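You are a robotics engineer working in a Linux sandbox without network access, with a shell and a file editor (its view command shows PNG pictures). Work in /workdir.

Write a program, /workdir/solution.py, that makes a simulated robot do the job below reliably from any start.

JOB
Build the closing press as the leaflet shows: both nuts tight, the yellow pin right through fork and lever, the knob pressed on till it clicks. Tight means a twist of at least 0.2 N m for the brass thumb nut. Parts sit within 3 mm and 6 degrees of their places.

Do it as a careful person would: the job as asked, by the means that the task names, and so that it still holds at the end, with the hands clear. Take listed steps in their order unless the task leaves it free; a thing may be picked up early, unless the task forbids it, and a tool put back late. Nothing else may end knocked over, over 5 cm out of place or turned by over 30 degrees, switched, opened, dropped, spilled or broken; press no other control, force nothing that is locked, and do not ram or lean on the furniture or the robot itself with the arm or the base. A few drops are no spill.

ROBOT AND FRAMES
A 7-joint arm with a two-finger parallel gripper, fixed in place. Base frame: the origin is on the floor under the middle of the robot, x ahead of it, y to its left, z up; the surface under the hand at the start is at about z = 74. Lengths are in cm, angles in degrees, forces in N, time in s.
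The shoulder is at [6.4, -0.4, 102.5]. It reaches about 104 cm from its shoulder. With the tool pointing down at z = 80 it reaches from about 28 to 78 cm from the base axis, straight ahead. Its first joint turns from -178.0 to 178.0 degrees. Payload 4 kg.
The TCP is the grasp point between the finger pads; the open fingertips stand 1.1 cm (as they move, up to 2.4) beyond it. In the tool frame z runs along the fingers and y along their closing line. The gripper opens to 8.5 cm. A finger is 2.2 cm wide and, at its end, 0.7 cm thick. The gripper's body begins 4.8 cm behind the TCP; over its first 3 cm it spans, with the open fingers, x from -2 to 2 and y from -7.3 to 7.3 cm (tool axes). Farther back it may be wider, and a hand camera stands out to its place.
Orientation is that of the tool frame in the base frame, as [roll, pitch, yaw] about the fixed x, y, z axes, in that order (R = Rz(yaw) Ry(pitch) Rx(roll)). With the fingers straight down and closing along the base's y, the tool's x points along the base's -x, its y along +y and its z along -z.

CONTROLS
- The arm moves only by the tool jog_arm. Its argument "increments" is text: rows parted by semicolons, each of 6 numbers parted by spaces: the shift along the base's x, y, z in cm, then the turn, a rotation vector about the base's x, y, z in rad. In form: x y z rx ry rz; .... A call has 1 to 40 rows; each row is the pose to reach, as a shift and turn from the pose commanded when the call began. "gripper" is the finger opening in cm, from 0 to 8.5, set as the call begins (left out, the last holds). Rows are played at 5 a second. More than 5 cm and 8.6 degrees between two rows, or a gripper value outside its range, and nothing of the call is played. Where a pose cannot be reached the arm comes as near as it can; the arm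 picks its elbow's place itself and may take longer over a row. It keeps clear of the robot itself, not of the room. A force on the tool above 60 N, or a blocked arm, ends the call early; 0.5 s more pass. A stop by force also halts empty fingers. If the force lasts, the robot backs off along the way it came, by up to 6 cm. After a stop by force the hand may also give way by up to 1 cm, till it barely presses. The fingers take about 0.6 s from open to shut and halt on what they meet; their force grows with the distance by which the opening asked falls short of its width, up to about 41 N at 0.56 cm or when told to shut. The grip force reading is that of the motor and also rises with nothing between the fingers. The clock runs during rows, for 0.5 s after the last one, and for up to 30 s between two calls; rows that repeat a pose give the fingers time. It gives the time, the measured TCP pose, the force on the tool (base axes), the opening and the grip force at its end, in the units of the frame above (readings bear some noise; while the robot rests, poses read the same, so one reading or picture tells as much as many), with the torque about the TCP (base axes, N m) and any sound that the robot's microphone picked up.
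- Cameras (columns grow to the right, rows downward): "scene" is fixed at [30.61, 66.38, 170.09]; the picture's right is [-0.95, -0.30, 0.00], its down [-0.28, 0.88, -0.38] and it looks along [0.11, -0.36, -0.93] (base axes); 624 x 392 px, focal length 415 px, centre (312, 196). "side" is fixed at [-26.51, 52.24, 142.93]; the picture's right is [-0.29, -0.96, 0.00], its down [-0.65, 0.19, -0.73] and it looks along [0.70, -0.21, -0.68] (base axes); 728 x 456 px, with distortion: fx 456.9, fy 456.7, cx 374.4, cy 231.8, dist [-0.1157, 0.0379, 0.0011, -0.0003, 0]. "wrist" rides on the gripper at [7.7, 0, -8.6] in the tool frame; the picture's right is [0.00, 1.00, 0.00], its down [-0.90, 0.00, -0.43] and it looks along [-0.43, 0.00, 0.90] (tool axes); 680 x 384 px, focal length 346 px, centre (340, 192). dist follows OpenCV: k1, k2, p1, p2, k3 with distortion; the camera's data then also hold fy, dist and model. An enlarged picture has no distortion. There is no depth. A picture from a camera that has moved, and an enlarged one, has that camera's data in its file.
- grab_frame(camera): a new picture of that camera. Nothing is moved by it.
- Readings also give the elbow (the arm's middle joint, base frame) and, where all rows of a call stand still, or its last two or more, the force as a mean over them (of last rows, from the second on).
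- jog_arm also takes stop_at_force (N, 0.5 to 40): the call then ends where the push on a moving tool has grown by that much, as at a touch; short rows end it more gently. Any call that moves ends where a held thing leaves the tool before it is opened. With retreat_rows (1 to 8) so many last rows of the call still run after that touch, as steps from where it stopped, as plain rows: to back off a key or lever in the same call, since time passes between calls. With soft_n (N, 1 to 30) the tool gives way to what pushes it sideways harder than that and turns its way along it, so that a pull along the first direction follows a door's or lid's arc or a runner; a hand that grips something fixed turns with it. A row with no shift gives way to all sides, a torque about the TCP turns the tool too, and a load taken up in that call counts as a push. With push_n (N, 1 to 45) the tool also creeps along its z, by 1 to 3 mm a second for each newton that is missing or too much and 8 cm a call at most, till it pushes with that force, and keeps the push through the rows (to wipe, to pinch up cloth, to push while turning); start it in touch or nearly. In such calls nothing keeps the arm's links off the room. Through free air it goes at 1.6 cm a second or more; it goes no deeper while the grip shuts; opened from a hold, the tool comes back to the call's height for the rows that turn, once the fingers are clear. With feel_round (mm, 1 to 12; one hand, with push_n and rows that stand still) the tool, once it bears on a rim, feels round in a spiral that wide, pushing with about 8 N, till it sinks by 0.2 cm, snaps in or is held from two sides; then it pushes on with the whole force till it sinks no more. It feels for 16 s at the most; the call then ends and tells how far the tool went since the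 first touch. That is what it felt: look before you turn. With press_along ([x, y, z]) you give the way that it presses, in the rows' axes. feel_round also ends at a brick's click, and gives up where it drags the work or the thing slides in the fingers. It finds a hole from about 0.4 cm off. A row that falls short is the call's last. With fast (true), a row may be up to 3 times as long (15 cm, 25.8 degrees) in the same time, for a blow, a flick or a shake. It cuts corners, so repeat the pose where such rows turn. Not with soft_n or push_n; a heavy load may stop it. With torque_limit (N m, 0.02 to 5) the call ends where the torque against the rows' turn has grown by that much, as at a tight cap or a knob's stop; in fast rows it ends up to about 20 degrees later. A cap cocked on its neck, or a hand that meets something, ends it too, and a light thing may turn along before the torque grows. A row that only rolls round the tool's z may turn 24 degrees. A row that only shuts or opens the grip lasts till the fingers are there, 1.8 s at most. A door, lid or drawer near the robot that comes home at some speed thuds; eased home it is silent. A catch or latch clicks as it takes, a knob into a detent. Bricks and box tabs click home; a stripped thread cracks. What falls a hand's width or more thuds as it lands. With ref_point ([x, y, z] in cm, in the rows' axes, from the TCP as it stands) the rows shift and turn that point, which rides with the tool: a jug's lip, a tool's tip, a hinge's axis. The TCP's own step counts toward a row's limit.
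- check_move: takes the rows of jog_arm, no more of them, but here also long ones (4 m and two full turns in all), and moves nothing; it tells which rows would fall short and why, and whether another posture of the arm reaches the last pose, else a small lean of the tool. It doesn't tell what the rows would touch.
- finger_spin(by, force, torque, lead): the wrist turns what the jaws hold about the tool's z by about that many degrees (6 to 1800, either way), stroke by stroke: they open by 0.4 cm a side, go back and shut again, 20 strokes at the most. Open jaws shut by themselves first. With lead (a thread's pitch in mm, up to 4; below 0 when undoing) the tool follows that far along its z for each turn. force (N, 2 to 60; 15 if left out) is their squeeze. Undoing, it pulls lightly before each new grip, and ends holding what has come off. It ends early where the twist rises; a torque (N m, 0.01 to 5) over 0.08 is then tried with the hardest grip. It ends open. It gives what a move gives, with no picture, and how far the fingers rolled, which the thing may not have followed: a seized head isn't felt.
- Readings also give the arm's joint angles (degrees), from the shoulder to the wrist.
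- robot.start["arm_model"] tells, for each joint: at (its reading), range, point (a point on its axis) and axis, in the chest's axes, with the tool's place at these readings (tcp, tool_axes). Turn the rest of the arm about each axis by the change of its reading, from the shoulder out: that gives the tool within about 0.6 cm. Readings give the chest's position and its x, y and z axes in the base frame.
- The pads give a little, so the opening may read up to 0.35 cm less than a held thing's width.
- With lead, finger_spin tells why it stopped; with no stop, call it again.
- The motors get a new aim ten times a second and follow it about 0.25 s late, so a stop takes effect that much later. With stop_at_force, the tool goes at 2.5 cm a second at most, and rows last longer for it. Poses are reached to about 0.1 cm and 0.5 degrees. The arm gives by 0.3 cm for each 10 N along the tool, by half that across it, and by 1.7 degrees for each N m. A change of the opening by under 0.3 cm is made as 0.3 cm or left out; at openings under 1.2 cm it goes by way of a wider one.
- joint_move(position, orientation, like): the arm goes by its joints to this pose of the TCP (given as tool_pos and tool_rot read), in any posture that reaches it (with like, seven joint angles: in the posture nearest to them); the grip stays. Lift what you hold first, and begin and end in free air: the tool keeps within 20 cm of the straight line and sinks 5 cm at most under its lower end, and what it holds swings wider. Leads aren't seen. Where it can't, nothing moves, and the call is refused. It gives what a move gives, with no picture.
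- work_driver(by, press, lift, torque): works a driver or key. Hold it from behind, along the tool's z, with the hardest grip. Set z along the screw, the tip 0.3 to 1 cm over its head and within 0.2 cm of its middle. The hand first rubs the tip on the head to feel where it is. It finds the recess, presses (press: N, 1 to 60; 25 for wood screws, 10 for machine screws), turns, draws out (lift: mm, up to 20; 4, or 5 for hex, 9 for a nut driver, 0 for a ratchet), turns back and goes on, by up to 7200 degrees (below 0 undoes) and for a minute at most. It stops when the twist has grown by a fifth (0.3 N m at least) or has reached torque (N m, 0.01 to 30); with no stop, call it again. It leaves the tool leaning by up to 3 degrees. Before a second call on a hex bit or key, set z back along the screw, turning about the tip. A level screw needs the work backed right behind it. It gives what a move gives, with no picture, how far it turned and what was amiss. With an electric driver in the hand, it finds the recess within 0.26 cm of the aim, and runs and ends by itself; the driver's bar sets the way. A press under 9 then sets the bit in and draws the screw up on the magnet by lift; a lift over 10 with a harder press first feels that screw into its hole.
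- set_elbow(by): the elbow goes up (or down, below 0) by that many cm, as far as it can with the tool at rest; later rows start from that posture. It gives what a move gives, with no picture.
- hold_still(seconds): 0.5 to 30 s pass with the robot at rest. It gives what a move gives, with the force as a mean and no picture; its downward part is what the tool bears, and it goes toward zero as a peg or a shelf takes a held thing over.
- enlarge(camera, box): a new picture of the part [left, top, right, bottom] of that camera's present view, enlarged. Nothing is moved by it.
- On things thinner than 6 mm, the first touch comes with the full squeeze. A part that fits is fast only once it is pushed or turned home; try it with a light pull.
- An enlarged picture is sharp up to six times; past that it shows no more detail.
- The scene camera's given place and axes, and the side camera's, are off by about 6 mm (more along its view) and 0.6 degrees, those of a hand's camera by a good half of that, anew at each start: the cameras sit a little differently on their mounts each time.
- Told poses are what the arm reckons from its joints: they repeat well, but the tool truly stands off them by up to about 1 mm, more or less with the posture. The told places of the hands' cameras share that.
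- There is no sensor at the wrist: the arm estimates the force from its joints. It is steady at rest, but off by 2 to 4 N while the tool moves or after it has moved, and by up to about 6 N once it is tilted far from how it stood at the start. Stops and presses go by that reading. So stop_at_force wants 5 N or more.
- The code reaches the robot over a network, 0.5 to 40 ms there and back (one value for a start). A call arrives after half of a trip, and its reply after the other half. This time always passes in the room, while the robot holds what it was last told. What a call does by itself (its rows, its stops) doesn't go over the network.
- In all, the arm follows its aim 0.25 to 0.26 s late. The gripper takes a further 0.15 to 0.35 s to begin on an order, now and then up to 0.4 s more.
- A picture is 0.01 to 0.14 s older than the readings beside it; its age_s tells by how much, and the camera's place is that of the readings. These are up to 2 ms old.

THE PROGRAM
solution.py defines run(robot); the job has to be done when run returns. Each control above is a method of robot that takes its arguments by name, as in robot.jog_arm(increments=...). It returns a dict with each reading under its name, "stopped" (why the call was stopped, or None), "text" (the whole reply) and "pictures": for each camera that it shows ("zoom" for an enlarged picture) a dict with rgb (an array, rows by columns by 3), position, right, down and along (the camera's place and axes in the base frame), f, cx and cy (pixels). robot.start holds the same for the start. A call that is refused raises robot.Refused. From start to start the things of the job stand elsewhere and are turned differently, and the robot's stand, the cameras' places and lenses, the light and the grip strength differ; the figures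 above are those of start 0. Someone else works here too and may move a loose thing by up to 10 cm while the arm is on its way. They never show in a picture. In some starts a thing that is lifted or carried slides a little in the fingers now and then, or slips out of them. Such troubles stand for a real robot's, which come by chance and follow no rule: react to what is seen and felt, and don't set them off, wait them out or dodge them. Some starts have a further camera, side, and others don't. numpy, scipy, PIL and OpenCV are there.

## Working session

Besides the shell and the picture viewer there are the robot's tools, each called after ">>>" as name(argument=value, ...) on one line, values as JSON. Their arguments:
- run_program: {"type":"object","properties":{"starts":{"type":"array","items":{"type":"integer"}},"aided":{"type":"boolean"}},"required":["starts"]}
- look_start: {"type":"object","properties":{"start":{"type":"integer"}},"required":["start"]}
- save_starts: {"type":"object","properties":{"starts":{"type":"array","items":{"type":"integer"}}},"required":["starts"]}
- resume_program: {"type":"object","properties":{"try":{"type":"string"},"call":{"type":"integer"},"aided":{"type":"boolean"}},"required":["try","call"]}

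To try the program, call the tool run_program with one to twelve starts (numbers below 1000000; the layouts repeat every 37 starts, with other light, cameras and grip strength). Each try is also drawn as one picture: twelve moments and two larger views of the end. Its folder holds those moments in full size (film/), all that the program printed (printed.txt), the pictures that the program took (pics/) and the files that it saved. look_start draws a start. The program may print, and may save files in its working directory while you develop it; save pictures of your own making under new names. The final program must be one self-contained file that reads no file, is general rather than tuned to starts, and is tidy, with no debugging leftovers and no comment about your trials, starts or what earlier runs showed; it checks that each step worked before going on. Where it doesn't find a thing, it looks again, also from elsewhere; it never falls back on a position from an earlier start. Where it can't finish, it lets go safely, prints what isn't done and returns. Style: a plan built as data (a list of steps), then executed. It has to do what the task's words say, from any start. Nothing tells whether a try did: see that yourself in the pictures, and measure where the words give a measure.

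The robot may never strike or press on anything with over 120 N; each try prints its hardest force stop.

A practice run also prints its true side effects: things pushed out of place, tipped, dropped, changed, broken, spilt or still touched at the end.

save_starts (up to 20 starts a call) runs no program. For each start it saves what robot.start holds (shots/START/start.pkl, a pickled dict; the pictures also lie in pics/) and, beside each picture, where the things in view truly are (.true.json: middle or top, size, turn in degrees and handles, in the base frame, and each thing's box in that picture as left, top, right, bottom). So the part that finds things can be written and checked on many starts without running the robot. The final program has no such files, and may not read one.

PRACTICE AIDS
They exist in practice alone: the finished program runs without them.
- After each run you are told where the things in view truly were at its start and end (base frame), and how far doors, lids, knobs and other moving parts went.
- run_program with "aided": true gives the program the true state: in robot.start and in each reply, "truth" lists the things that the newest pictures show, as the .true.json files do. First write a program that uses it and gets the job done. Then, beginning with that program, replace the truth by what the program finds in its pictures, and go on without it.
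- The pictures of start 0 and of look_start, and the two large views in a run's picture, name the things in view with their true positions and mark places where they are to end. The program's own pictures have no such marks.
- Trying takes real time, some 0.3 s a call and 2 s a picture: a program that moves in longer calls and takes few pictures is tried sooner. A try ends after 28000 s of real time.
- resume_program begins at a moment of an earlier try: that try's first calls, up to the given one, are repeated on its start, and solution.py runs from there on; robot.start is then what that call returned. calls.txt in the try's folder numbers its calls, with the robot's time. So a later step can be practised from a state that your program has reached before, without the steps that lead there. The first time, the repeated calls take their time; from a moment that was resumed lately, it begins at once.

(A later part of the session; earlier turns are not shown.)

```bash
cd /workdir && ls && cat tr.sh st.sh && wc -l src/*
```

```text
__pycache__
base3.npy
build.sh
cam.npy
cyc.sh
dd.py
dev.py
devlib.py
dr.sh
ex.py
fin.py
k_centres.pkl
k_data.py
k_det.py
k_geo.py
k_low.py
k_tune.py
k_vis.py
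keep_solution_040.py.txt
kl.sh
knob_data.pkl
layouts.pkl
lg.sh
m1.py
m2.py
m3.py
m4.py
m5.py
m6.py
m7.py
m8.py
mont.py
mount10.npy
mount3.npy
pics
res.sh
runs
shots
show.py
solution.py
src
st.sh
start0
sub.py
t_base.py
t_cl.py
t_col.py
t_id.py
t_knob.py
t_lay.py
t_lost.py
t_ng.py
t_nut.py
t_ob.py
t_ob2.py
t_plan.py
t_rank.py
t_rank2.py
t_rod.py
t_sh.py
t_sp.py
t_sp2.py
t_spot.py
t_sv.py
tr.sh
v
x
#!/bin/bash
# tr.sh PREFIX: troubles per run
for d in runs/$1*; do echo "== $(basename $d)"; grep "^STEP\|TROUBLE\|GAVE\|heard\|no grip f\|^DRAG\|^STAGE" $d/log.txt | sed 's/^STEP \([0-9]*\).*call \([0-9]*\)/S\1@\2/; s/.*heard.: .\([a-z ]*\).*/[\1]/; s/^TROUBLE//' | cut -c1-90 | uniq -c | awk '{c=$1; $1=""; printf "%s%s;", $0, (c>1? " x" c : "")}' | sed 's/\( S[0-9]*@[0-9]*;\)*\( S[0-9]*@[0-9]*;\)/\2/g' | cut -c1-${2:-600}; echo; done
#!/bin/bash
# st.sh RUN STEP [lines] [width]
sed -n "/^STEP $2 /,/^DONE $2 /p" /workdir/runs/$1/log.txt | grep -v "#.* line_up<\|let_go<\|travel<look\|#.* take<\|#.* hover<\|grip<pinch\|pinch<\|^DONE\|fit.* measure\|grip shift.* cost 10 " | sed 's/<do_step//g; s/  */ /g; s/stop_at_force/saf/; s/ q3=.*q7=[-0-9]*//; s/; the commanded pose is now the measured one//; s/, /,/g; s/ cpu .*//' | cut -c1-${4:-150} | head -${3:-30}
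  240 src/10_geom.py
  136 src/20_models.py
  273 src/30_vision.py
   75 src/35_spot.py
  218 src/40_hand.py
  309 src/50_bench.py
  155 src/60_grip.py
  459 src/70_build.py
 1865 total
```

```bash
cd /workdir && ./st.sh runs/046_start103 3 80 220
```

```text
sed: can't read /workdir/runs/runs/046_start103/log.txt: No such file or directory
```

```bash
cd /workdir && ./tr.sh 046_start103 900; ./tr.sh 046_start105 900; ./st.sh 046_start103 3 70 200
```

```text
== 046_start103
 S3@171; no grip fetch ram bar; DRAG ram bar [ 0.52 -1.93 0. ]; the ram bar is no longer where it was; no grip fetch ram bar; DRAG ram bar [-0. -2. 0.]; the ram bar is no longer where it was; no grip fetch ram bar; DRAG ram bar [-0. -3. 0.]; the ram bar is no longer where it was; no grip fetch ram bar; DRAG ram bar [-0. -3. 0.]; the ram bar sticks x5; GAVE UP the ram bar does not go into its place;

== 046_start105
 S2@101; GAVE UP the spring is not to be seen;

STEP 3 ram bar onto the posts call 171
 no grip fetch ram bar
 no grip shift ram bar
DRAG ram bar [ 0.52 -1.93 0. ]
 fit68 hover ram bar score 0.18 n355 d[-0.15 -0.16 0. ] r[0. 0. 1.] truth-fit [-39.15 0.94 0.36] tilt 0 yaw -48.0
 fit69 hover ram bar score 0.24 n362 d[-0.38 -0.37 0.01] r[0. 0. 4.7] truth-fit [-38.92 1.15 0.35] tilt 0 yaw -48.0
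TROUBLE the ram bar is no longer where it was
 no grip fetch ram bar
 no grip shift ram bar
DRAG ram bar [-0. -2. 0.]
 fit74 hover ram bar score 0.18 n357 d[-0.04 -0.04 0. ] r[0. 0. 1.3] truth-fit [-39.78 0.35 0.32] tilt 0 yaw -48.0
 fit75 hover ram bar score 0.22 n325 d[-0.62 -0.59 0.01] r[ 0. 0. -2.1] truth-fit [-39.2 0.91 0.31] tilt 0 yaw -48.0
TROUBLE the ram bar is no longer where it was
 no grip fetch ram bar
 no grip shift ram bar
DRAG ram bar [-0. -3. 0.]
 fit80 hover ram bar score 0.29 n381 d[ 0.17 0.19 -0. ] r[-0. 0. -0.1] truth-fit [-39.7 -0.92 -0.3 ] tilt 0 yaw -48.0
 fit81 hover ram bar score 0.35 n331 d[-0.31 -0.42 0.01] r[0. 0. 0.9] truth-fit [-39.22 -0.32 -0.31] tilt 0 yaw -48.0
TROUBLE the ram bar is no longer where it was
 no grip fetch ram bar
 no grip shift ram bar
DRAG ram bar [-0. -3. 0.]
 fit90 hover ram bar score 0.36 n493 d[-0.05 -0.05 0. ] r[ 0. 0. -0.1] truth-fit [-39.46 -0.65 -0.24] tilt 0 yaw -48.0
 fit91 hover ram bar score 0.38 n537 d[ 0.63 0.66 -0.01] r[-0. 0. -0.2] truth-fit [-40.14 -1.36 -0.22] tilt 0 yaw -48.0
 #276 t662 drag<shift<fetch {'saf': 7} p[57.82,50.93,78.63] F[-2.9,-1.8,2.3] w0.0 
 #277 t663 drag<shift<fetch p[57.81,50.91,78.32] F[-3.2,-2.4,3.5] w0.0 
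 #278 t666 drag<shift<fetch {'saf': 12} p[57.81,47.97,78.21] F[-2.1,-1.7,-0.1] w0.0 
 grip fetch ram bar cost 19 pick [58. -0. -0.] place [77. -0. -0.] r 51.96 7796
 fit104 hover ram bar score 0.78 n384 d[0.08 0.12 0. ] r[0. 0. 0.1] truth-fit [ 0.01 -0.03 0.13] tilt 0 yaw -48.0
 fit105 hover ram bar score 0.80 n383 d[ 0.13 0.08 -0.06] r[0. 0. 0.1] truth-fit [-0.04 0.01 0.18] tilt 0 yaw -48.0
 fit106 check_hold ram bar score 0.37 n351 d[-0. 0.01 0. ] r[ 0.1 -0. -0.2] inhand err [-0.09 0.05 -0.15] at [-0.1 0.06 1.66] tilt 0
 fit107 check_hold ram bar score 0.72 n284 d[-0.56 0.03 -0.59] r[ 1.3 -7.1 -0.3] inhand err [0.5 0.03 0.44] at [-0.1 0.06 1.66] tilt 0
 fit108 check_hold ram bar score 0.48 n284 d[ 0. -0. 0.] r[ 0. -0. -0.1] inhand err [0.51 0.07 0.51] at [-0.08 0.1 1.73] tilt 5
 fit109 check_hold ram bar score 0.91 n430 d[0.1 0.03 0.67] r[ 6.3 5.8 -1. ] inhand err [ 0.44 0. -0.23] at [-0.08 0.1 1.73] tilt 5
 fit110 host_in base score 0.99 n177 d[0.18 0.11 0. ] r[0. 0. 0.] 
 #310 t726 advance<work_in {'saf': 7} p[35.3,50.59,85.98] F[-2.8,-2.5,0.7] w3.0 stopped in row 31: touch 
left 3.663
 #311 t732 bear<work_in<insert<do {'push_n': 8,'feel_round': 3} p[35.45,50.4,84.91] F[-2.4,-0.9,0.9] w3.0 stopped in row 5: it sank and bears again,or is held from two sides {'the tool went since the 
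 #312 t734 advance<work_in {'saf': 12} p[35.45,50.41,84.86] F[-2.2,-0.9,0.9] w3.0 stopped in row 9: touch 
left 2.543
 #313 t743 bear<work_in<insert<do {'push_n': 8,'feel_round': 3} p[35.43,50.39,84.71] F[-2.3,-0.4,-0.8] w3.0 stopped in row 5: it sank and bears again,or is held from two sides {'the tool went since th
 #314 t745 advance<work_in {'saf': 12} p[35.43,50.39,84.7] F[-2.2,-0.6,0.7] w3.0 stopped in row 8: touch 
left 2.383
 #315 t762 bear<work_in<insert<do {'push_n': 8,'feel_round': 3} p[35.43,50.45,84.48] F[-2.6,-4.7,8.0] w3.05 {'the tool went since the first touch': [-0.01,0.05,-0.23]}
 #316 t766 advance<work_in {'saf': 12} p[35.41,50.52,83.31] F[0.5,-1.5,1.0] w3.08 stopped in row 18: touch 
left 0.993
 #317 t768 advance<insert {'saf': 24} p[35.41,50.53,83.38] F[1.9,-0.1,-0.8] w3.05 stopped in row 7: touch 
left 1.063
TROUBLE the ram bar sticks
 fit111 host_in base score 0.84 n386 d[ 0.25 -0.02 0.1 ] r[0. 0. 0.] 
 fit112 host_in base score 0.78 n467 d[-0.11 0.14 0.11] r[ 0. 0. -0.1] 
 fit113 inspect ram bar score 0.74 n707 d[0.11 0.12 0.27] r[ 1.4 1. -0.7] truth-fit [0.22 0.07 0.15] tilt 0 yaw -45.0
 fit114 inspect ram bar score 0.75 n708 d[ 0.11 0.15 -0.49] r[ 1.4 1.2 -0.9] truth-fit [0.24 0.09 0.11] tilt 0 yaw -45.0
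 fit115 inspect ram bar score 0.30 n721 d[-0.08 0.04 0.01] r[ 0.3 -1.6 1.2] truth-fit [ 0.03 0.13 -1.19] tilt 0 yaw -45.0
 fit116 inspect ram bar score 0.34 n742 d[-0.1 0.18 -0.57] r[ 0.2 -0.4 0.3] truth-fit [ 0.11 0.26 -1.4 ] tilt 0 yaw -45.0
 fit117 inspect ram bar score 0.22 n801 d[ 0.02 -0.1 0.29] r[ 0.7 1.6 -1.4] truth-fit [ 0. -0.04 -3.07] tilt 0 yaw -45.0
 fit118 inspect ram bar score 0.22 n806 d[ 0.01 -0.05 -0.38] r[-0.7 2. -1.6] truth-fit [ 0.03 0.02 -3.2 ] tilt 0 yaw -45.0
 fit119 inspect ram bar score 0.22 n882 d[ 0.07 -0.05 0.47] r[-1.2 2.2 0.1] truth-fit [ 0.07 -0.03 -4.85] tilt 0 yaw -45.0
 fit120 inspect ram bar score 0.21 n881 d[ 0.05 0.01 -0.18] r[-0.9 3.5 -0.4] truth-fit [ 0.11 0.03 -5. ] tilt 0 yaw -45.0
 fit121 inspect ram bar score 0.21 n879 d[ 0.05 -0.09 -0.39] r[1.9 3.1 0.2] truth-fit [ 0.03 -0.05 -5.59] tilt 0 yaw -45.0
verdict False [-0.16 -0.01 0.28] 1.823
 grip fetch ram bar cost 20 pick [77. -0. -0.] place [77. 1. -0.] r 58.603 10314
 fit126 hover ram bar score 0.57 n338 d[0.01 0.09 0. ] r[-0. -0. -0.4] truth-fit [-0.01 -0. 0.04] tilt 0 yaw -45.0
 fit127 hover ram bar score 0.77 n315 d[ 0.33 -0.18 -0.07] r[-0. -0. -0.3] truth-fit [-0.33 0.27 0.11] tilt 0 yaw -45.0
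 fit128 check_hold ram bar score 0.44 n300 d[-0.02 0.01 0. ] r[0. 0. 0.2] inhand err [ 0.42 0.08 -0.08] at [0.39 0.09 1.73] tilt 0
 fit129 check_hold ram bar score 0.64 n255 d[-0.1 0.04 -0.43] r[ 1.5 -4.9 -0.1] inhand err [0.52 0.07 0.34] at [0.39 0.09 1.73] tilt 0
 fit130 check_hold ram bar score 0.63 n274 d[-0.01 -0.01 0. ] r[-0. -0. -0.1] inhand err [0.46 0.02 0.38] at [0.32 0.03 1.77] tilt 6
 fit131 check_hold ram bar score 0.88 n456 d[0.03 0.03 0.6 ] r[ 6. 6. -1.] inhand err [ 0.43 -0.04 -0.24] at [0.32 0.03 1.77] tilt 6
 fit132 host_in base score 0.97 n176 d[0.17 0.09 0.01] r[0. 0. 0.] 
 #346 t818 advance<work_in {'saf': 7} p[35.56,50.29,85.99] F[0.1,-2.8,0.8] w3.0 stopped in row 31: touch 
```

```bash
cd /workdir && cat src/70_build.py
```

```text
# ---------------------------------------------------------------- building

PITCH = 1.25  # mm, the posts' thread
SPIN_TWISTS = [0.3] * 6 + [0.26] * 4  # N m asked of a nut, spin by spin: less where the pads slip on it
MOST_TWIST = 0.55
ATTEMPTS = 12
AWKWARD = 65  # the cost, at one end of a carry, above which a grip is better avoided
TOUCH, FIRM = 7, 12  # N: where a guarded move ends, in free air and in a fit


def variants(part, seat, round_step=15):
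    """The poses in which the part fills its seat equally well."""
    return [seat @ pose(turn=turn * Z) for turn in np.arange(0, 360, 360 / part.fold if part.fold else round_step)]


def sits_at(found, seated, play):
    off = np.linalg.norm(middle_of(found) - middle_of(seated))
    return off < 0.25 + 0.1 * play and gap(found.pose, seated.pose)[1] < 5


def assembled(frame, steps):
    """The base and the parts of these steps, each in its place."""
    things = [Thing(BASE, frame)]
    for step in steps:
        host = next(thing for thing in things if thing.part is step.host)
        things.append(Thing(step.part, host.pose @ step.seat))
    return things


class Builder:
    """Carries out a plan.

    held: the part in the fingers, with its pose in the tool frame; touched: the parts that the fingers have been at.
    shunned: where the camera stood in grips that came to nothing; the next grip has to keep it elsewhere.
    hemmed_in: how often the fingers have found no room at the part since their last grip.
    """

    def __init__(self, robot, plan):
        self.hand = Hand(robot)
        self.bench = Bench(self.hand)
        self.plan, self.shifted_for, self.touched = plan, set(), set()
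        self.held, self.taken_from = None, None
        self.shunned, self.hemmed_in = deque(maxlen=2), 0

    @property
    def table(self):
        return self.bench.frame[2, 3]

    @property
    def steps_left(self):
        return self.plan[max(len(self.bench.built) - 1, 0):]

    def press_before(self, step):
        return assembled(self.bench.frame, itertools.takewhile(lambda other: other is not step, self.plan))

    def host(self, step):
        return next(thing for thing in self.press_before(step) if thing.part is step.host)

    def carried(self):
        return Thing(self.held.part, self.hand.tool @ self.held.pose)

    def in_the_way(self, but=None):
        """What may hide things from the hand's camera."""
        things = [thing for thing in self.bench.built if thing.part is not but]
        return [self.hand.fingers(), *(body_of(thing) for thing in things)]

    # ---- fetching

    def prepare(self):
        """Finds the base and the parts, and moves those away that the growing press would wall in."""
        bench = self.bench
        bench.find_base()
        views = bench.survey([step.part for step in self.plan])
        for part, step in {step.part: step for step in self.plan}.items():
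            for thing in [t for t in bench.loose if t.part is part and gap(t.pose, bench.frame)[0] < 17]:
                self.keep_in_reach(step, thing, bench.obstacles(views, thing))

    def keep_in_reach(self, step, thing, around):
        """Shifts a part till it can be gripped with the press built up to its step."""
        press = self.press_before(step)
        for _ in range(4):
            if lifting_cost(thing, np.vstack([around, skin_of(press), shade_of(press)]), self.table) < AWKWARD:
                return
            try:
                self.bench.hint = thing
                if self.shift(step, *self.find(step.part)):
                    return
            except Trouble:
                self.recover()
            thing, around = self.find(step.part)

    def find(self, part):
        thing, around = self.bench.find(part, [step.part for step in self.steps_left])
        if part is KNOB and part in self.touched:
            thing = self.bench.loose[0] = self.sight_bore(thing, around)
        if self.hemmed_in > 1:
            around = self.bench.firm_only(around, thing)
        return thing, np.vstack([around, *self.shunned])

    def sight_bore(self, knob, around):
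        """The knob, turned as it lies. Its bore hardly shows from above, so the hand goes round it, low down."""
        hand, middle, width, views = self.hand, middle_of(knob), 2 * KNOB_RADIUS, []
        for side in range(0, 360, 60):
            for lean, yaw in itertools.product((-25, -12, 0), (side, side - 15, side + 15)):
                tool = pinching(middle, pose(turn=yaw * Z)[:3, 1], width, lean) @ pose(-3.5 * Z)
                if effort(tool, width, around, self.table) < np.inf:
                    hand.travel(tool, gripper=width + PLAY)
                    views.append(hand.close_up(skin_of([knob]), 1))
                    break
        return Thing(KNOB, pose(middle, knob_turn(views, knob.pose)) @ pose(-KNOB.middle))

    def grip_for_seat(self, step, thing, around):
        if thing.part is KNOB and not is_usual(thing):
            return None
        host, press = self.host(step).pose, skin_of(self.press_before(step))

        def seat_effort(tool, width):
            sight = 0 if step.camera is None else 15 * (1 - tool[:3, 0] @ host[:3, :3] @ step.camera)
            return effort(shifted(tool, step.drop * Z), width, press, self.table) + sight

        return best_grip(thing, around, variants(step.part, host @ step.seat), seat_effort, self.table)

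    def fetch(self, step):
        """Ends with the part in the fingers, held so that it can go in. Gives its seat, in the host's frame."""
        for _ in range(5):
            thing, around = self.find(step.part)
            grip = self.grip_for_seat(step, thing, around)
            if grip and (grip.cost < 2 * AWKWARD or step.name in self.shifted_for):
                self.take(thing, grip)
                return inv(self.host(step).pose) @ grip.seat
            self.shift(step, thing, around)
        raise Trouble(f'the {step.part.name} cannot be gripped for its seat')

    def shift(self, step, thing, around):
        """Rolls an awkward part upright, carries it to a free place or drags it. Tells whether it was carried."""
        self.shifted_for.add(step.name)
        if path := best_roll(thing, around, self.table):
            self.roll(thing, path)
            return False
        if lifting_cost(thing, around, self.table) < np.inf:
            for place, there in self.bench.clearings(thing.part):
                if grip := self.grip_for_clearing(step, thing, around, place, there):
                    self.take(thing, grip)
                    self.set_down(grip.seat)
                    return True
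        self.drag(thing, around)
        return False

    def grip_for_clearing(self, step, thing, around, place, there):
        """A grip that lays the part on a free place: as near to its usual rest as can be, and ready to be taken on."""
        part, nearer = thing.part, []

        def seat_effort(tool, width):
            return effort(shifted(tool, 0.1 * Z), width, there, self.table) + abs(twist_and_lean(tool)[1][1])

        def grip_for(places, lying=thing, beside=around):
            seats = [seat for at in places for seat in variants(part, at, 180)]
            return best_grip(lying, beside, seats, seat_effort, self.table) if seats else None

        def is_ready(laid):
            return (self.grip_for_seat(step, laid, there) or best_roll(laid, there, self.table)
                    or grip_for(nearer, laid, there))

        for rest in sorted(part.rests + part.tips, key=lambda rest: off_usual(part, rest)):
            places = [place @ pose(turn=yaw * Z) @ rest for yaw in range(0, 360, 30)]
            places = [at for at in places if clearance(apply(at, part.skin), there).min() > 0.7]
            grip = grip_for(places)
            if grip and (part.fold or not on_end(rest)):
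                grip = grip_for([at for at in places if is_ready(Thing(part, at))]) or grip
            if grip:
                return grip
            nearer += places
        return None

    def hover(self, thing, tool, width):
        """Goes over a tool pose at the thing and looks once more. Gives the pose, put right for what it sees."""
        hand, part = self.hand, thing.part
        rise = (min(skin_of([thing])[:, 2].max() - lowest(tool, width), 3) + 1.8) * Z
        hand.travel(shifted(tool, rise), gripper=width and width + PLAY)
        view, others = hand.close_up(skin_of([thing]), 1.2), self.in_the_way()
        turn = 0 if on_end(thing.pose) and not part.fold else 2
        fit = better(*(fit_body([view], body_of(thing), spread, others, pivot=pose(middle_of(thing)))
                       for spread in ((0.15, 0.15, 0, 0, 0, turn), (0.45, 0.45, 0.1, 0, 0, 2 * turn))), part)
        if fit.score + min(colour_share([view], Body(part.solids, fit.pose), others), 0.35) < 0.68:
            raise Trouble(f'the {part.name} is no longer where it was')
        tool = fit.pose @ inv(thing.pose) @ tool
        hand.move(shifted(tool, rise))
        self.touched.add(part)
        return tool

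    def drag(self, thing, around):
        """Slides a part over the table with the shut fingers pressed on its top."""
        hand, bench = self.hand, self.bench
        bench.loose = [other for other in bench.loose if other is not thing] + [thing]
        way = best_drag(thing, around, self.table)
        if not way:
            self.hemmed_in += 1
            raise Trouble(f'the fingers have no room at the {thing.part.name}')
        tool, shift = self.hover(thing, way[0], 0), way[1]
        hand.move(shifted(tool, -0.5 * Z), step=0.2, stop_at_force=TOUCH)
        hand.move(shifted(hand.aim, -0.35 * Z), step=0.2)
        hand.move(shifted(hand.aim, shift), step=0.25, stop_at_force=FIRM)
        bench.hint = bench.loose[-1] = Thing(thing.part, shifted(thing.pose, (hand.tool - tool)[:3, 3] * (X + Y)))
        self.let_go()

    def pinch(self, thing, tool, width):
        """Shuts the fingers on the thing. Gives the tool pose, put right for where the thing was last seen."""
        self.shunned.append(apply(tool @ WRIST_CAMERA, -Z))
        hand, tool = self.hand, self.hover(thing, tool, width)
        if not hand.move(tool, step=0.5, stop_at_force=TOUCH):
            raise Trouble(f'the fingers met something on the way to the {thing.part.name}')
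        hand.grip(0)
        if not -0.45 < hand.opening - width < 0.2:
            hand.grip(width + PLAY)
            raise Trouble(f'the fingers missed the {thing.part.name}')
        self.bench.loose = [other for other in self.bench.loose if other is not thing]
        self.shunned, self.hemmed_in = deque(maxlen=2), 0
        return tool

    def roll(self, thing, path):
        hand, width = self.hand, thing.part.handle[2]
        error = self.pinch(thing, path[0], width) @ inv(path[0])
        self.bench.hint = Thing(thing.part, error @ path[-1] @ inv(path[0]) @ thing.pose)
        hand.jog([error @ p for a, b in zip(path, path[1:]) for p in (blend(a, b, 0.5), b)])
        hand.grip(width + PLAY)
        self.let_go(-hand.aim[:3, 2])

    def take(self, thing, grip):
        hand, tool = self.hand, self.pinch(thing, grip.tool, grip.width)
        self.held, self.taken_from = Thing(thing.part, grip.in_hand), tool @ grip.in_hand
        hand.holding, hand.sounds = hand.opening, ''
        hand.move(shifted(hand.aim, 1.5 * Z), step=0.8)
        self.check_hold((0.15, 0.04, 0.04, 1.5, 0.8, 1))

    def check_hold(self, expected=(0.02, 0.02, 0.02, 0.3, 0.3, 0.3)):
        """Measures how the part sits in the fingers."""
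        hand, part = self.hand, self.held.part
        body = body_of(self.carried())
        view = hand.close_up(body.skin())
        pivot = hand.tool @ pose((fingertip(hand.holding) - PAD_POINT) * Z)
        fits = (fit_body([view], body, spread, self.in_the_way(), pivot=pivot)
                for spread in (expected, (0.4, 0.04, 0.4, 5, 10, 3)))
        self.held = Thing(part, inv(hand.tool) @ better(*fits, part).pose)

    def set_down(self, at):
        hand, part = self.hand, self.held.part
        hand.travel(shifted(at @ inv(self.held.pose), 2.5 * Z))
        self.check_hold()
        tool = at @ inv(self.held.pose)
        hand.move(shifted(tool, 1.2 * Z))
        hand.move(shifted(tool, -0.05 * Z), step=0.2, stop_at_force=TOUCH)
        self.bench.hint = Thing(part, at)
        self.bench.loose.append(self.bench.hint)
        self.let_go(-tool[:3, 2])

    def let_go(self, way=Z):
        """Opens the fingers if they hold something, and draws them away."""
        hand = self.hand
        width, self.held, hand.holding = hand.holding, None, None
        if width:
            hand.grip(min(width + PLAY, WIDE_OPEN))
        hand.move(shifted(hand.aim, 2.5 * way), step=1)

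    def recover(self):
        """Gets the hand empty and free after a mishap."""
        if self.held and not self.hand.has_lost_hold():
            with contextlib.suppress(Trouble):
                return self.set_down(self.taken_from)
        if self.held:
            part, at = self.held.part, middle_of(self.carried())
            self.bench.hint = Thing(part, pose([*at[:2], self.table]) @ part.rests[0])
        self.let_go()

    # ---- fitting

    def host_in(self, view, step, slack, others):
        """The host's pose as that view shows it, past these other bodies."""
        host, spread = self.host(step), (slack, slack, slack, step.play / 2, 0, 0.4 + step.play)
        fit = fit_body([view], body_of(host), spread, others, pivot=host.pose)
        return fit.pose if fit.score > 0.5 else host.pose

    def sight_host(self, step, thing):
        """The host's pose as the hand's camera sees it from here, past the thing that is being fitted."""
        view = self.hand.close_up(body_of(self.host(step)).skin())
        return self.host_in(view, step, 0.1, [*self.in_the_way(but=step.host), body_of(thing)])

    def line_up(self, step, seat):
        """Brings the part just short of where it enters. Gives the tool pose that has it home, and the way out."""
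        hand, host = self.hand, self.host(step).pose
        out = (host @ seat)[:3, 2]
        hand.reach(shifted(host @ seat @ inv(self.held.pose), (step.entry + 1.2) * out))
        self.check_hold()
        home = self.sight_host(step, self.carried()) @ seat @ inv(self.held.pose)
        hand.move(shifted(home, (step.entry + 0.8) * out))
        hand.move(shifted(home, (step.entry + 0.3) * out), step=0.25, stop_at_force=TOUCH)
        return home, out

    def advance(self, home, out, until, force=TOUCH, step=0.12):
        """Goes along the axis, at the most till `until` is left. Gives what is left to go."""
        hand = self.hand
        hand.move(shifted(hand.aim, (until - (hand.aim - home)[:3, 3] @ out) * out), step=step, stop_at_force=force)
        return (hand.tool - home)[:3, 3] @ out

    def work_in(self, home, out, until):
        """Goes in till `until` is left, feeling its way where the part catches. Gives what is left to go."""
        left = self.advance(home, out, until - 0.15)
        for _ in range(3):
            if left < until + 0.15:
                break
            self.hand.bear(-out, 8, 5, feel_round=3)
            left = self.advance(home, out, until - 0.15, FIRM)
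        return left

    def insert(self, step, seat):
        """Slides the held part in and lets go of it. Where it sticks, it is drawn back and lined up anew."""
        for _ in range(3):
            home, out = self.line_up(step, seat)
            if self.work_in(home, out, step.drop) < step.drop + 0.4:
                return self.let_go()
            if self.advance(home, out, step.entry + 1.2, 2 * FIRM, 0.3) < step.entry:
                self.let_go()
                break
        raise Trouble(f'the {step.part.name} sticks')

    def come_to(self, step, seat, height, width, clear):
        """Brings the empty hand upright to `clear` short of a point on the seated part's axis, that far from its foot.

        Gives the tool pose that has the point between pads of that width, and the way out.
        """
        hand, host = self.hand, self.host(step).pose
        out = (host @ seat)[:3, 2]
        tools = [pinching(apply(host @ seat, height * Z), side * host[:3, 1], width) for side in SIDES]
        tool = min(tools, key=lambda tool: abs(twist_and_lean(tool)[0] - 20))
        hand.reach(shifted(tool, clear * out), gripper=width and width + PLAY)
        home = self.sight_host(step, Thing(step.part, host @ seat)) @ inv(host) @ tool
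        hand.move(shifted(home, clear * out))
        return home, out

    def screw_tight(self, step, seat, short):
        """Spins the nut down. It is tight when the twist asked for has come twice, with hard strokes in between."""
        hand, reached = self.hand, 0
        home, out = self.come_to(step, seat, 1.25, 2.65, 3.5)
        left = self.advance(home, out, max(short - 0.1, 0), step=0.5)
        for twist in SPIN_TWISTS:
            reply = hand.call('finger_spin', by=800, lead=PITCH, torque=twist)
            left = max(left - reply['fingers rolled'] / 3600 * PITCH, 0)
            hand.unwind(shifted(home, left * out))
            if reply['stopped'] and 'twist' not in reply['stopped']:
                raise Trouble(f"the nut would not turn ({reply['stopped']})")
            reached += bool(reply['stopped'])
            if reached == 2:
                return self.let_go()
            if reached:
                self.wring()
        raise Trouble('the nut does not come tight')

    def wring(self):
        """Turns the nut between the open fingers by a few slow strokes, hard gripped."""
        hand, start, opening = self.hand, self.hand.aim, self.hand.opening
        for _ in range(3):
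            hand.grip(0)
            hand.jog([start @ pose(turn=angle * Z) for angle in range(3, 28, 3)], torque_limit=MOST_TWIST)
            hand.grip(opening)
            hand.move(start)

    def push_home(self, step, seat, short):
        home, out = self.come_to(step, seat, 4.9, 0, short + 1.5)
        left = self.advance(home, out, -1, 15, 0.2)
        self.advance(home, out, left + 0.6, 2 * FIRM, 0.3)

    def press_on(self, step, seat, short):
        home, out = self.come_to(step, seat, 3.3, 0, short + 2.3)
        for force in (22, 30, 38):
            self.advance(home, out, -3, force, 0.15)
            self.advance(home, out, 1.2, 40, 0.3)
            if 'snap' in self.hand.sounds or 'click' in self.hand.sounds:
                return
        raise Trouble('the knob has not clicked')

    def inspect(self, step, seat):
        """Looks at the seat from two sides. Gives the part as it sits there or short of there, or None."""
        bench, host = self.bench, self.host(step)
        seated = Thing(step.part, host.pose @ seat)
        side = np.sign(self.hand.reply['joint angles'][6]) or 1
        views = [bench.look(middle_of(seated), side * 70, 26, 30 * s * X - 28 * Y, gripper=WIDE_OPEN) for s in SIDES]
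        others = [body_of(thing) for thing in (seated, *bench.built) if thing.part is not step.host]
        for view in views:
            view.pose = host.pose @ inv(self.host_in(view, step, 0.2, others)) @ view.pose
        best, others = Fit(None, 0.5, 0), [body_of(thing) for thing in bench.built]
        for short in np.arange(0, step.entry + 0.5, 0.8):
            at = seated.pose @ pose(short * Z)
            fit = fit_body(views, Body(step.part.solids, at), (0.15, 0.15, 0.4, 3, 3, 3 * bool(step.part.fold)),
                           others, pivot=at @ pose(step.part.middle))
            if fit.score > best.score + 0.05 and colour_share(views, Body(step.part.solids, fit.pose), others) > 0.25:
                best = fit
            if best.score > 0.75:
                break
        return Thing(step.part, best.pose) if best.count else None

    def do(self, step):
        """Carries a step through, going back as far as a mishap makes it needful."""
        seat, secured = None, False
        for _ in range(ATTEMPTS):
            try:
                if seat is None:
                    seat = self.fetch(step)
                    self.insert(step, seat)
                seated, found = Thing(step.part, self.host(step).pose @ seat), self.inspect(step, seat)
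                if found and step.secure and not secured:
                    step.secure(self, step, seat, (found.pose - seated.pose)[:3, 3] @ seated.pose[:3, 2])
                    secured, found = True, self.inspect(step, seat)
                if found and sits_at(found, seated, step.play):
                    self.bench.hint = None
                    return self.bench.built.append(seated)
                secured = False
                if not (found and step.secure):
                    seat, self.bench.hint = None, found or self.bench.hint or seated
            except (Trouble, self.hand.robot.Refused):
                self.recover()
        raise GiveUp(f'the {step.part.name} does not go into its place')


# seat: the part's pose in the frame of its host; entry: how far it travels from where it enters to its seat;
# drop: how far short of its seat it is let go; secure: what the empty hand does to it then;
# camera: the side, in the host's frame, from which the seat shows best; play: degrees that the host can turn.
Step = namedtuple('Step', 'name part host seat entry drop secure camera play', defaults=(0, None, None, 0))

PLAN = [
    Step('die into the pocket', DIE, BASE, pose((0, 0, 0.8)), 0.8),
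    Step('left spring', SPRING, BASE, pose((-POST_X, 0, PLATE)), 11.1, drop=1.6),
    Step('right spring', SPRING, BASE, pose((POST_X, 0, PLATE)), 11.1, drop=1.6),
    Step('ram bar onto the posts', RAM, BASE, pose((0, 0, 6.1)), 6.6),
    Step('punch into the ram bar', PUNCH, RAM, pose((0, 0, -1.4)), 2.8, drop=0.3),
    Step('left spacer', SPACER, BASE, pose((-POST_X, 0, 7.5)), 5.2),
    Step('right spacer', SPACER, BASE, pose((POST_X, 0, 7.5)), 5.2),
    Step('bridge onto the posts', BRIDGE, BASE, pose((0, 0, 9.6)), 3.1),
    Step('left thumb nut', NUT, BASE, pose((-POST_X, 0, 11)), 1.7, drop=0.85, secure=Builder.screw_tight),
    Step('right thumb nut', NUT, BASE, pose((POST_X, 0, 11)), 1.7, drop=0.85, secure=Builder.screw_tight),
    Step('push rod into the bridge', ROD, BRIDGE, pose((0, 0, -1.1)), 2.5),
    Step('lever into the fork', LEVER, BRIDGE, pose((0, 4, 2.8)), 2.2, camera=Y),
    Step('pin through fork and lever', PIN, BRIDGE, pose((-1.2, 4, 3.8), 90 * Y), 2.6,
         secure=Builder.push_home, camera=X),
    Step('knob onto the lever', KNOB, LEVER, pose((0, -10.85, 1.4)), 1.3,
         drop=0.5, secure=Builder.press_on, camera=Y, play=2),
]


def run(robot):
    builder = Builder(robot, PLAN)
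    try:
        builder.prepare()
        for step in PLAN:
            builder.do(step)
    except (GiveUp, Trouble, robot.Refused) as reason:
        print(f'Stopped: {reason}. Not done:', ', '.join(step.name for step in builder.steps_left))
        with contextlib.suppress(Trouble, robot.Refused):
            builder.recover()
    with contextlib.suppress(Trouble, robot.Refused):
        builder.hand.unfold()
```

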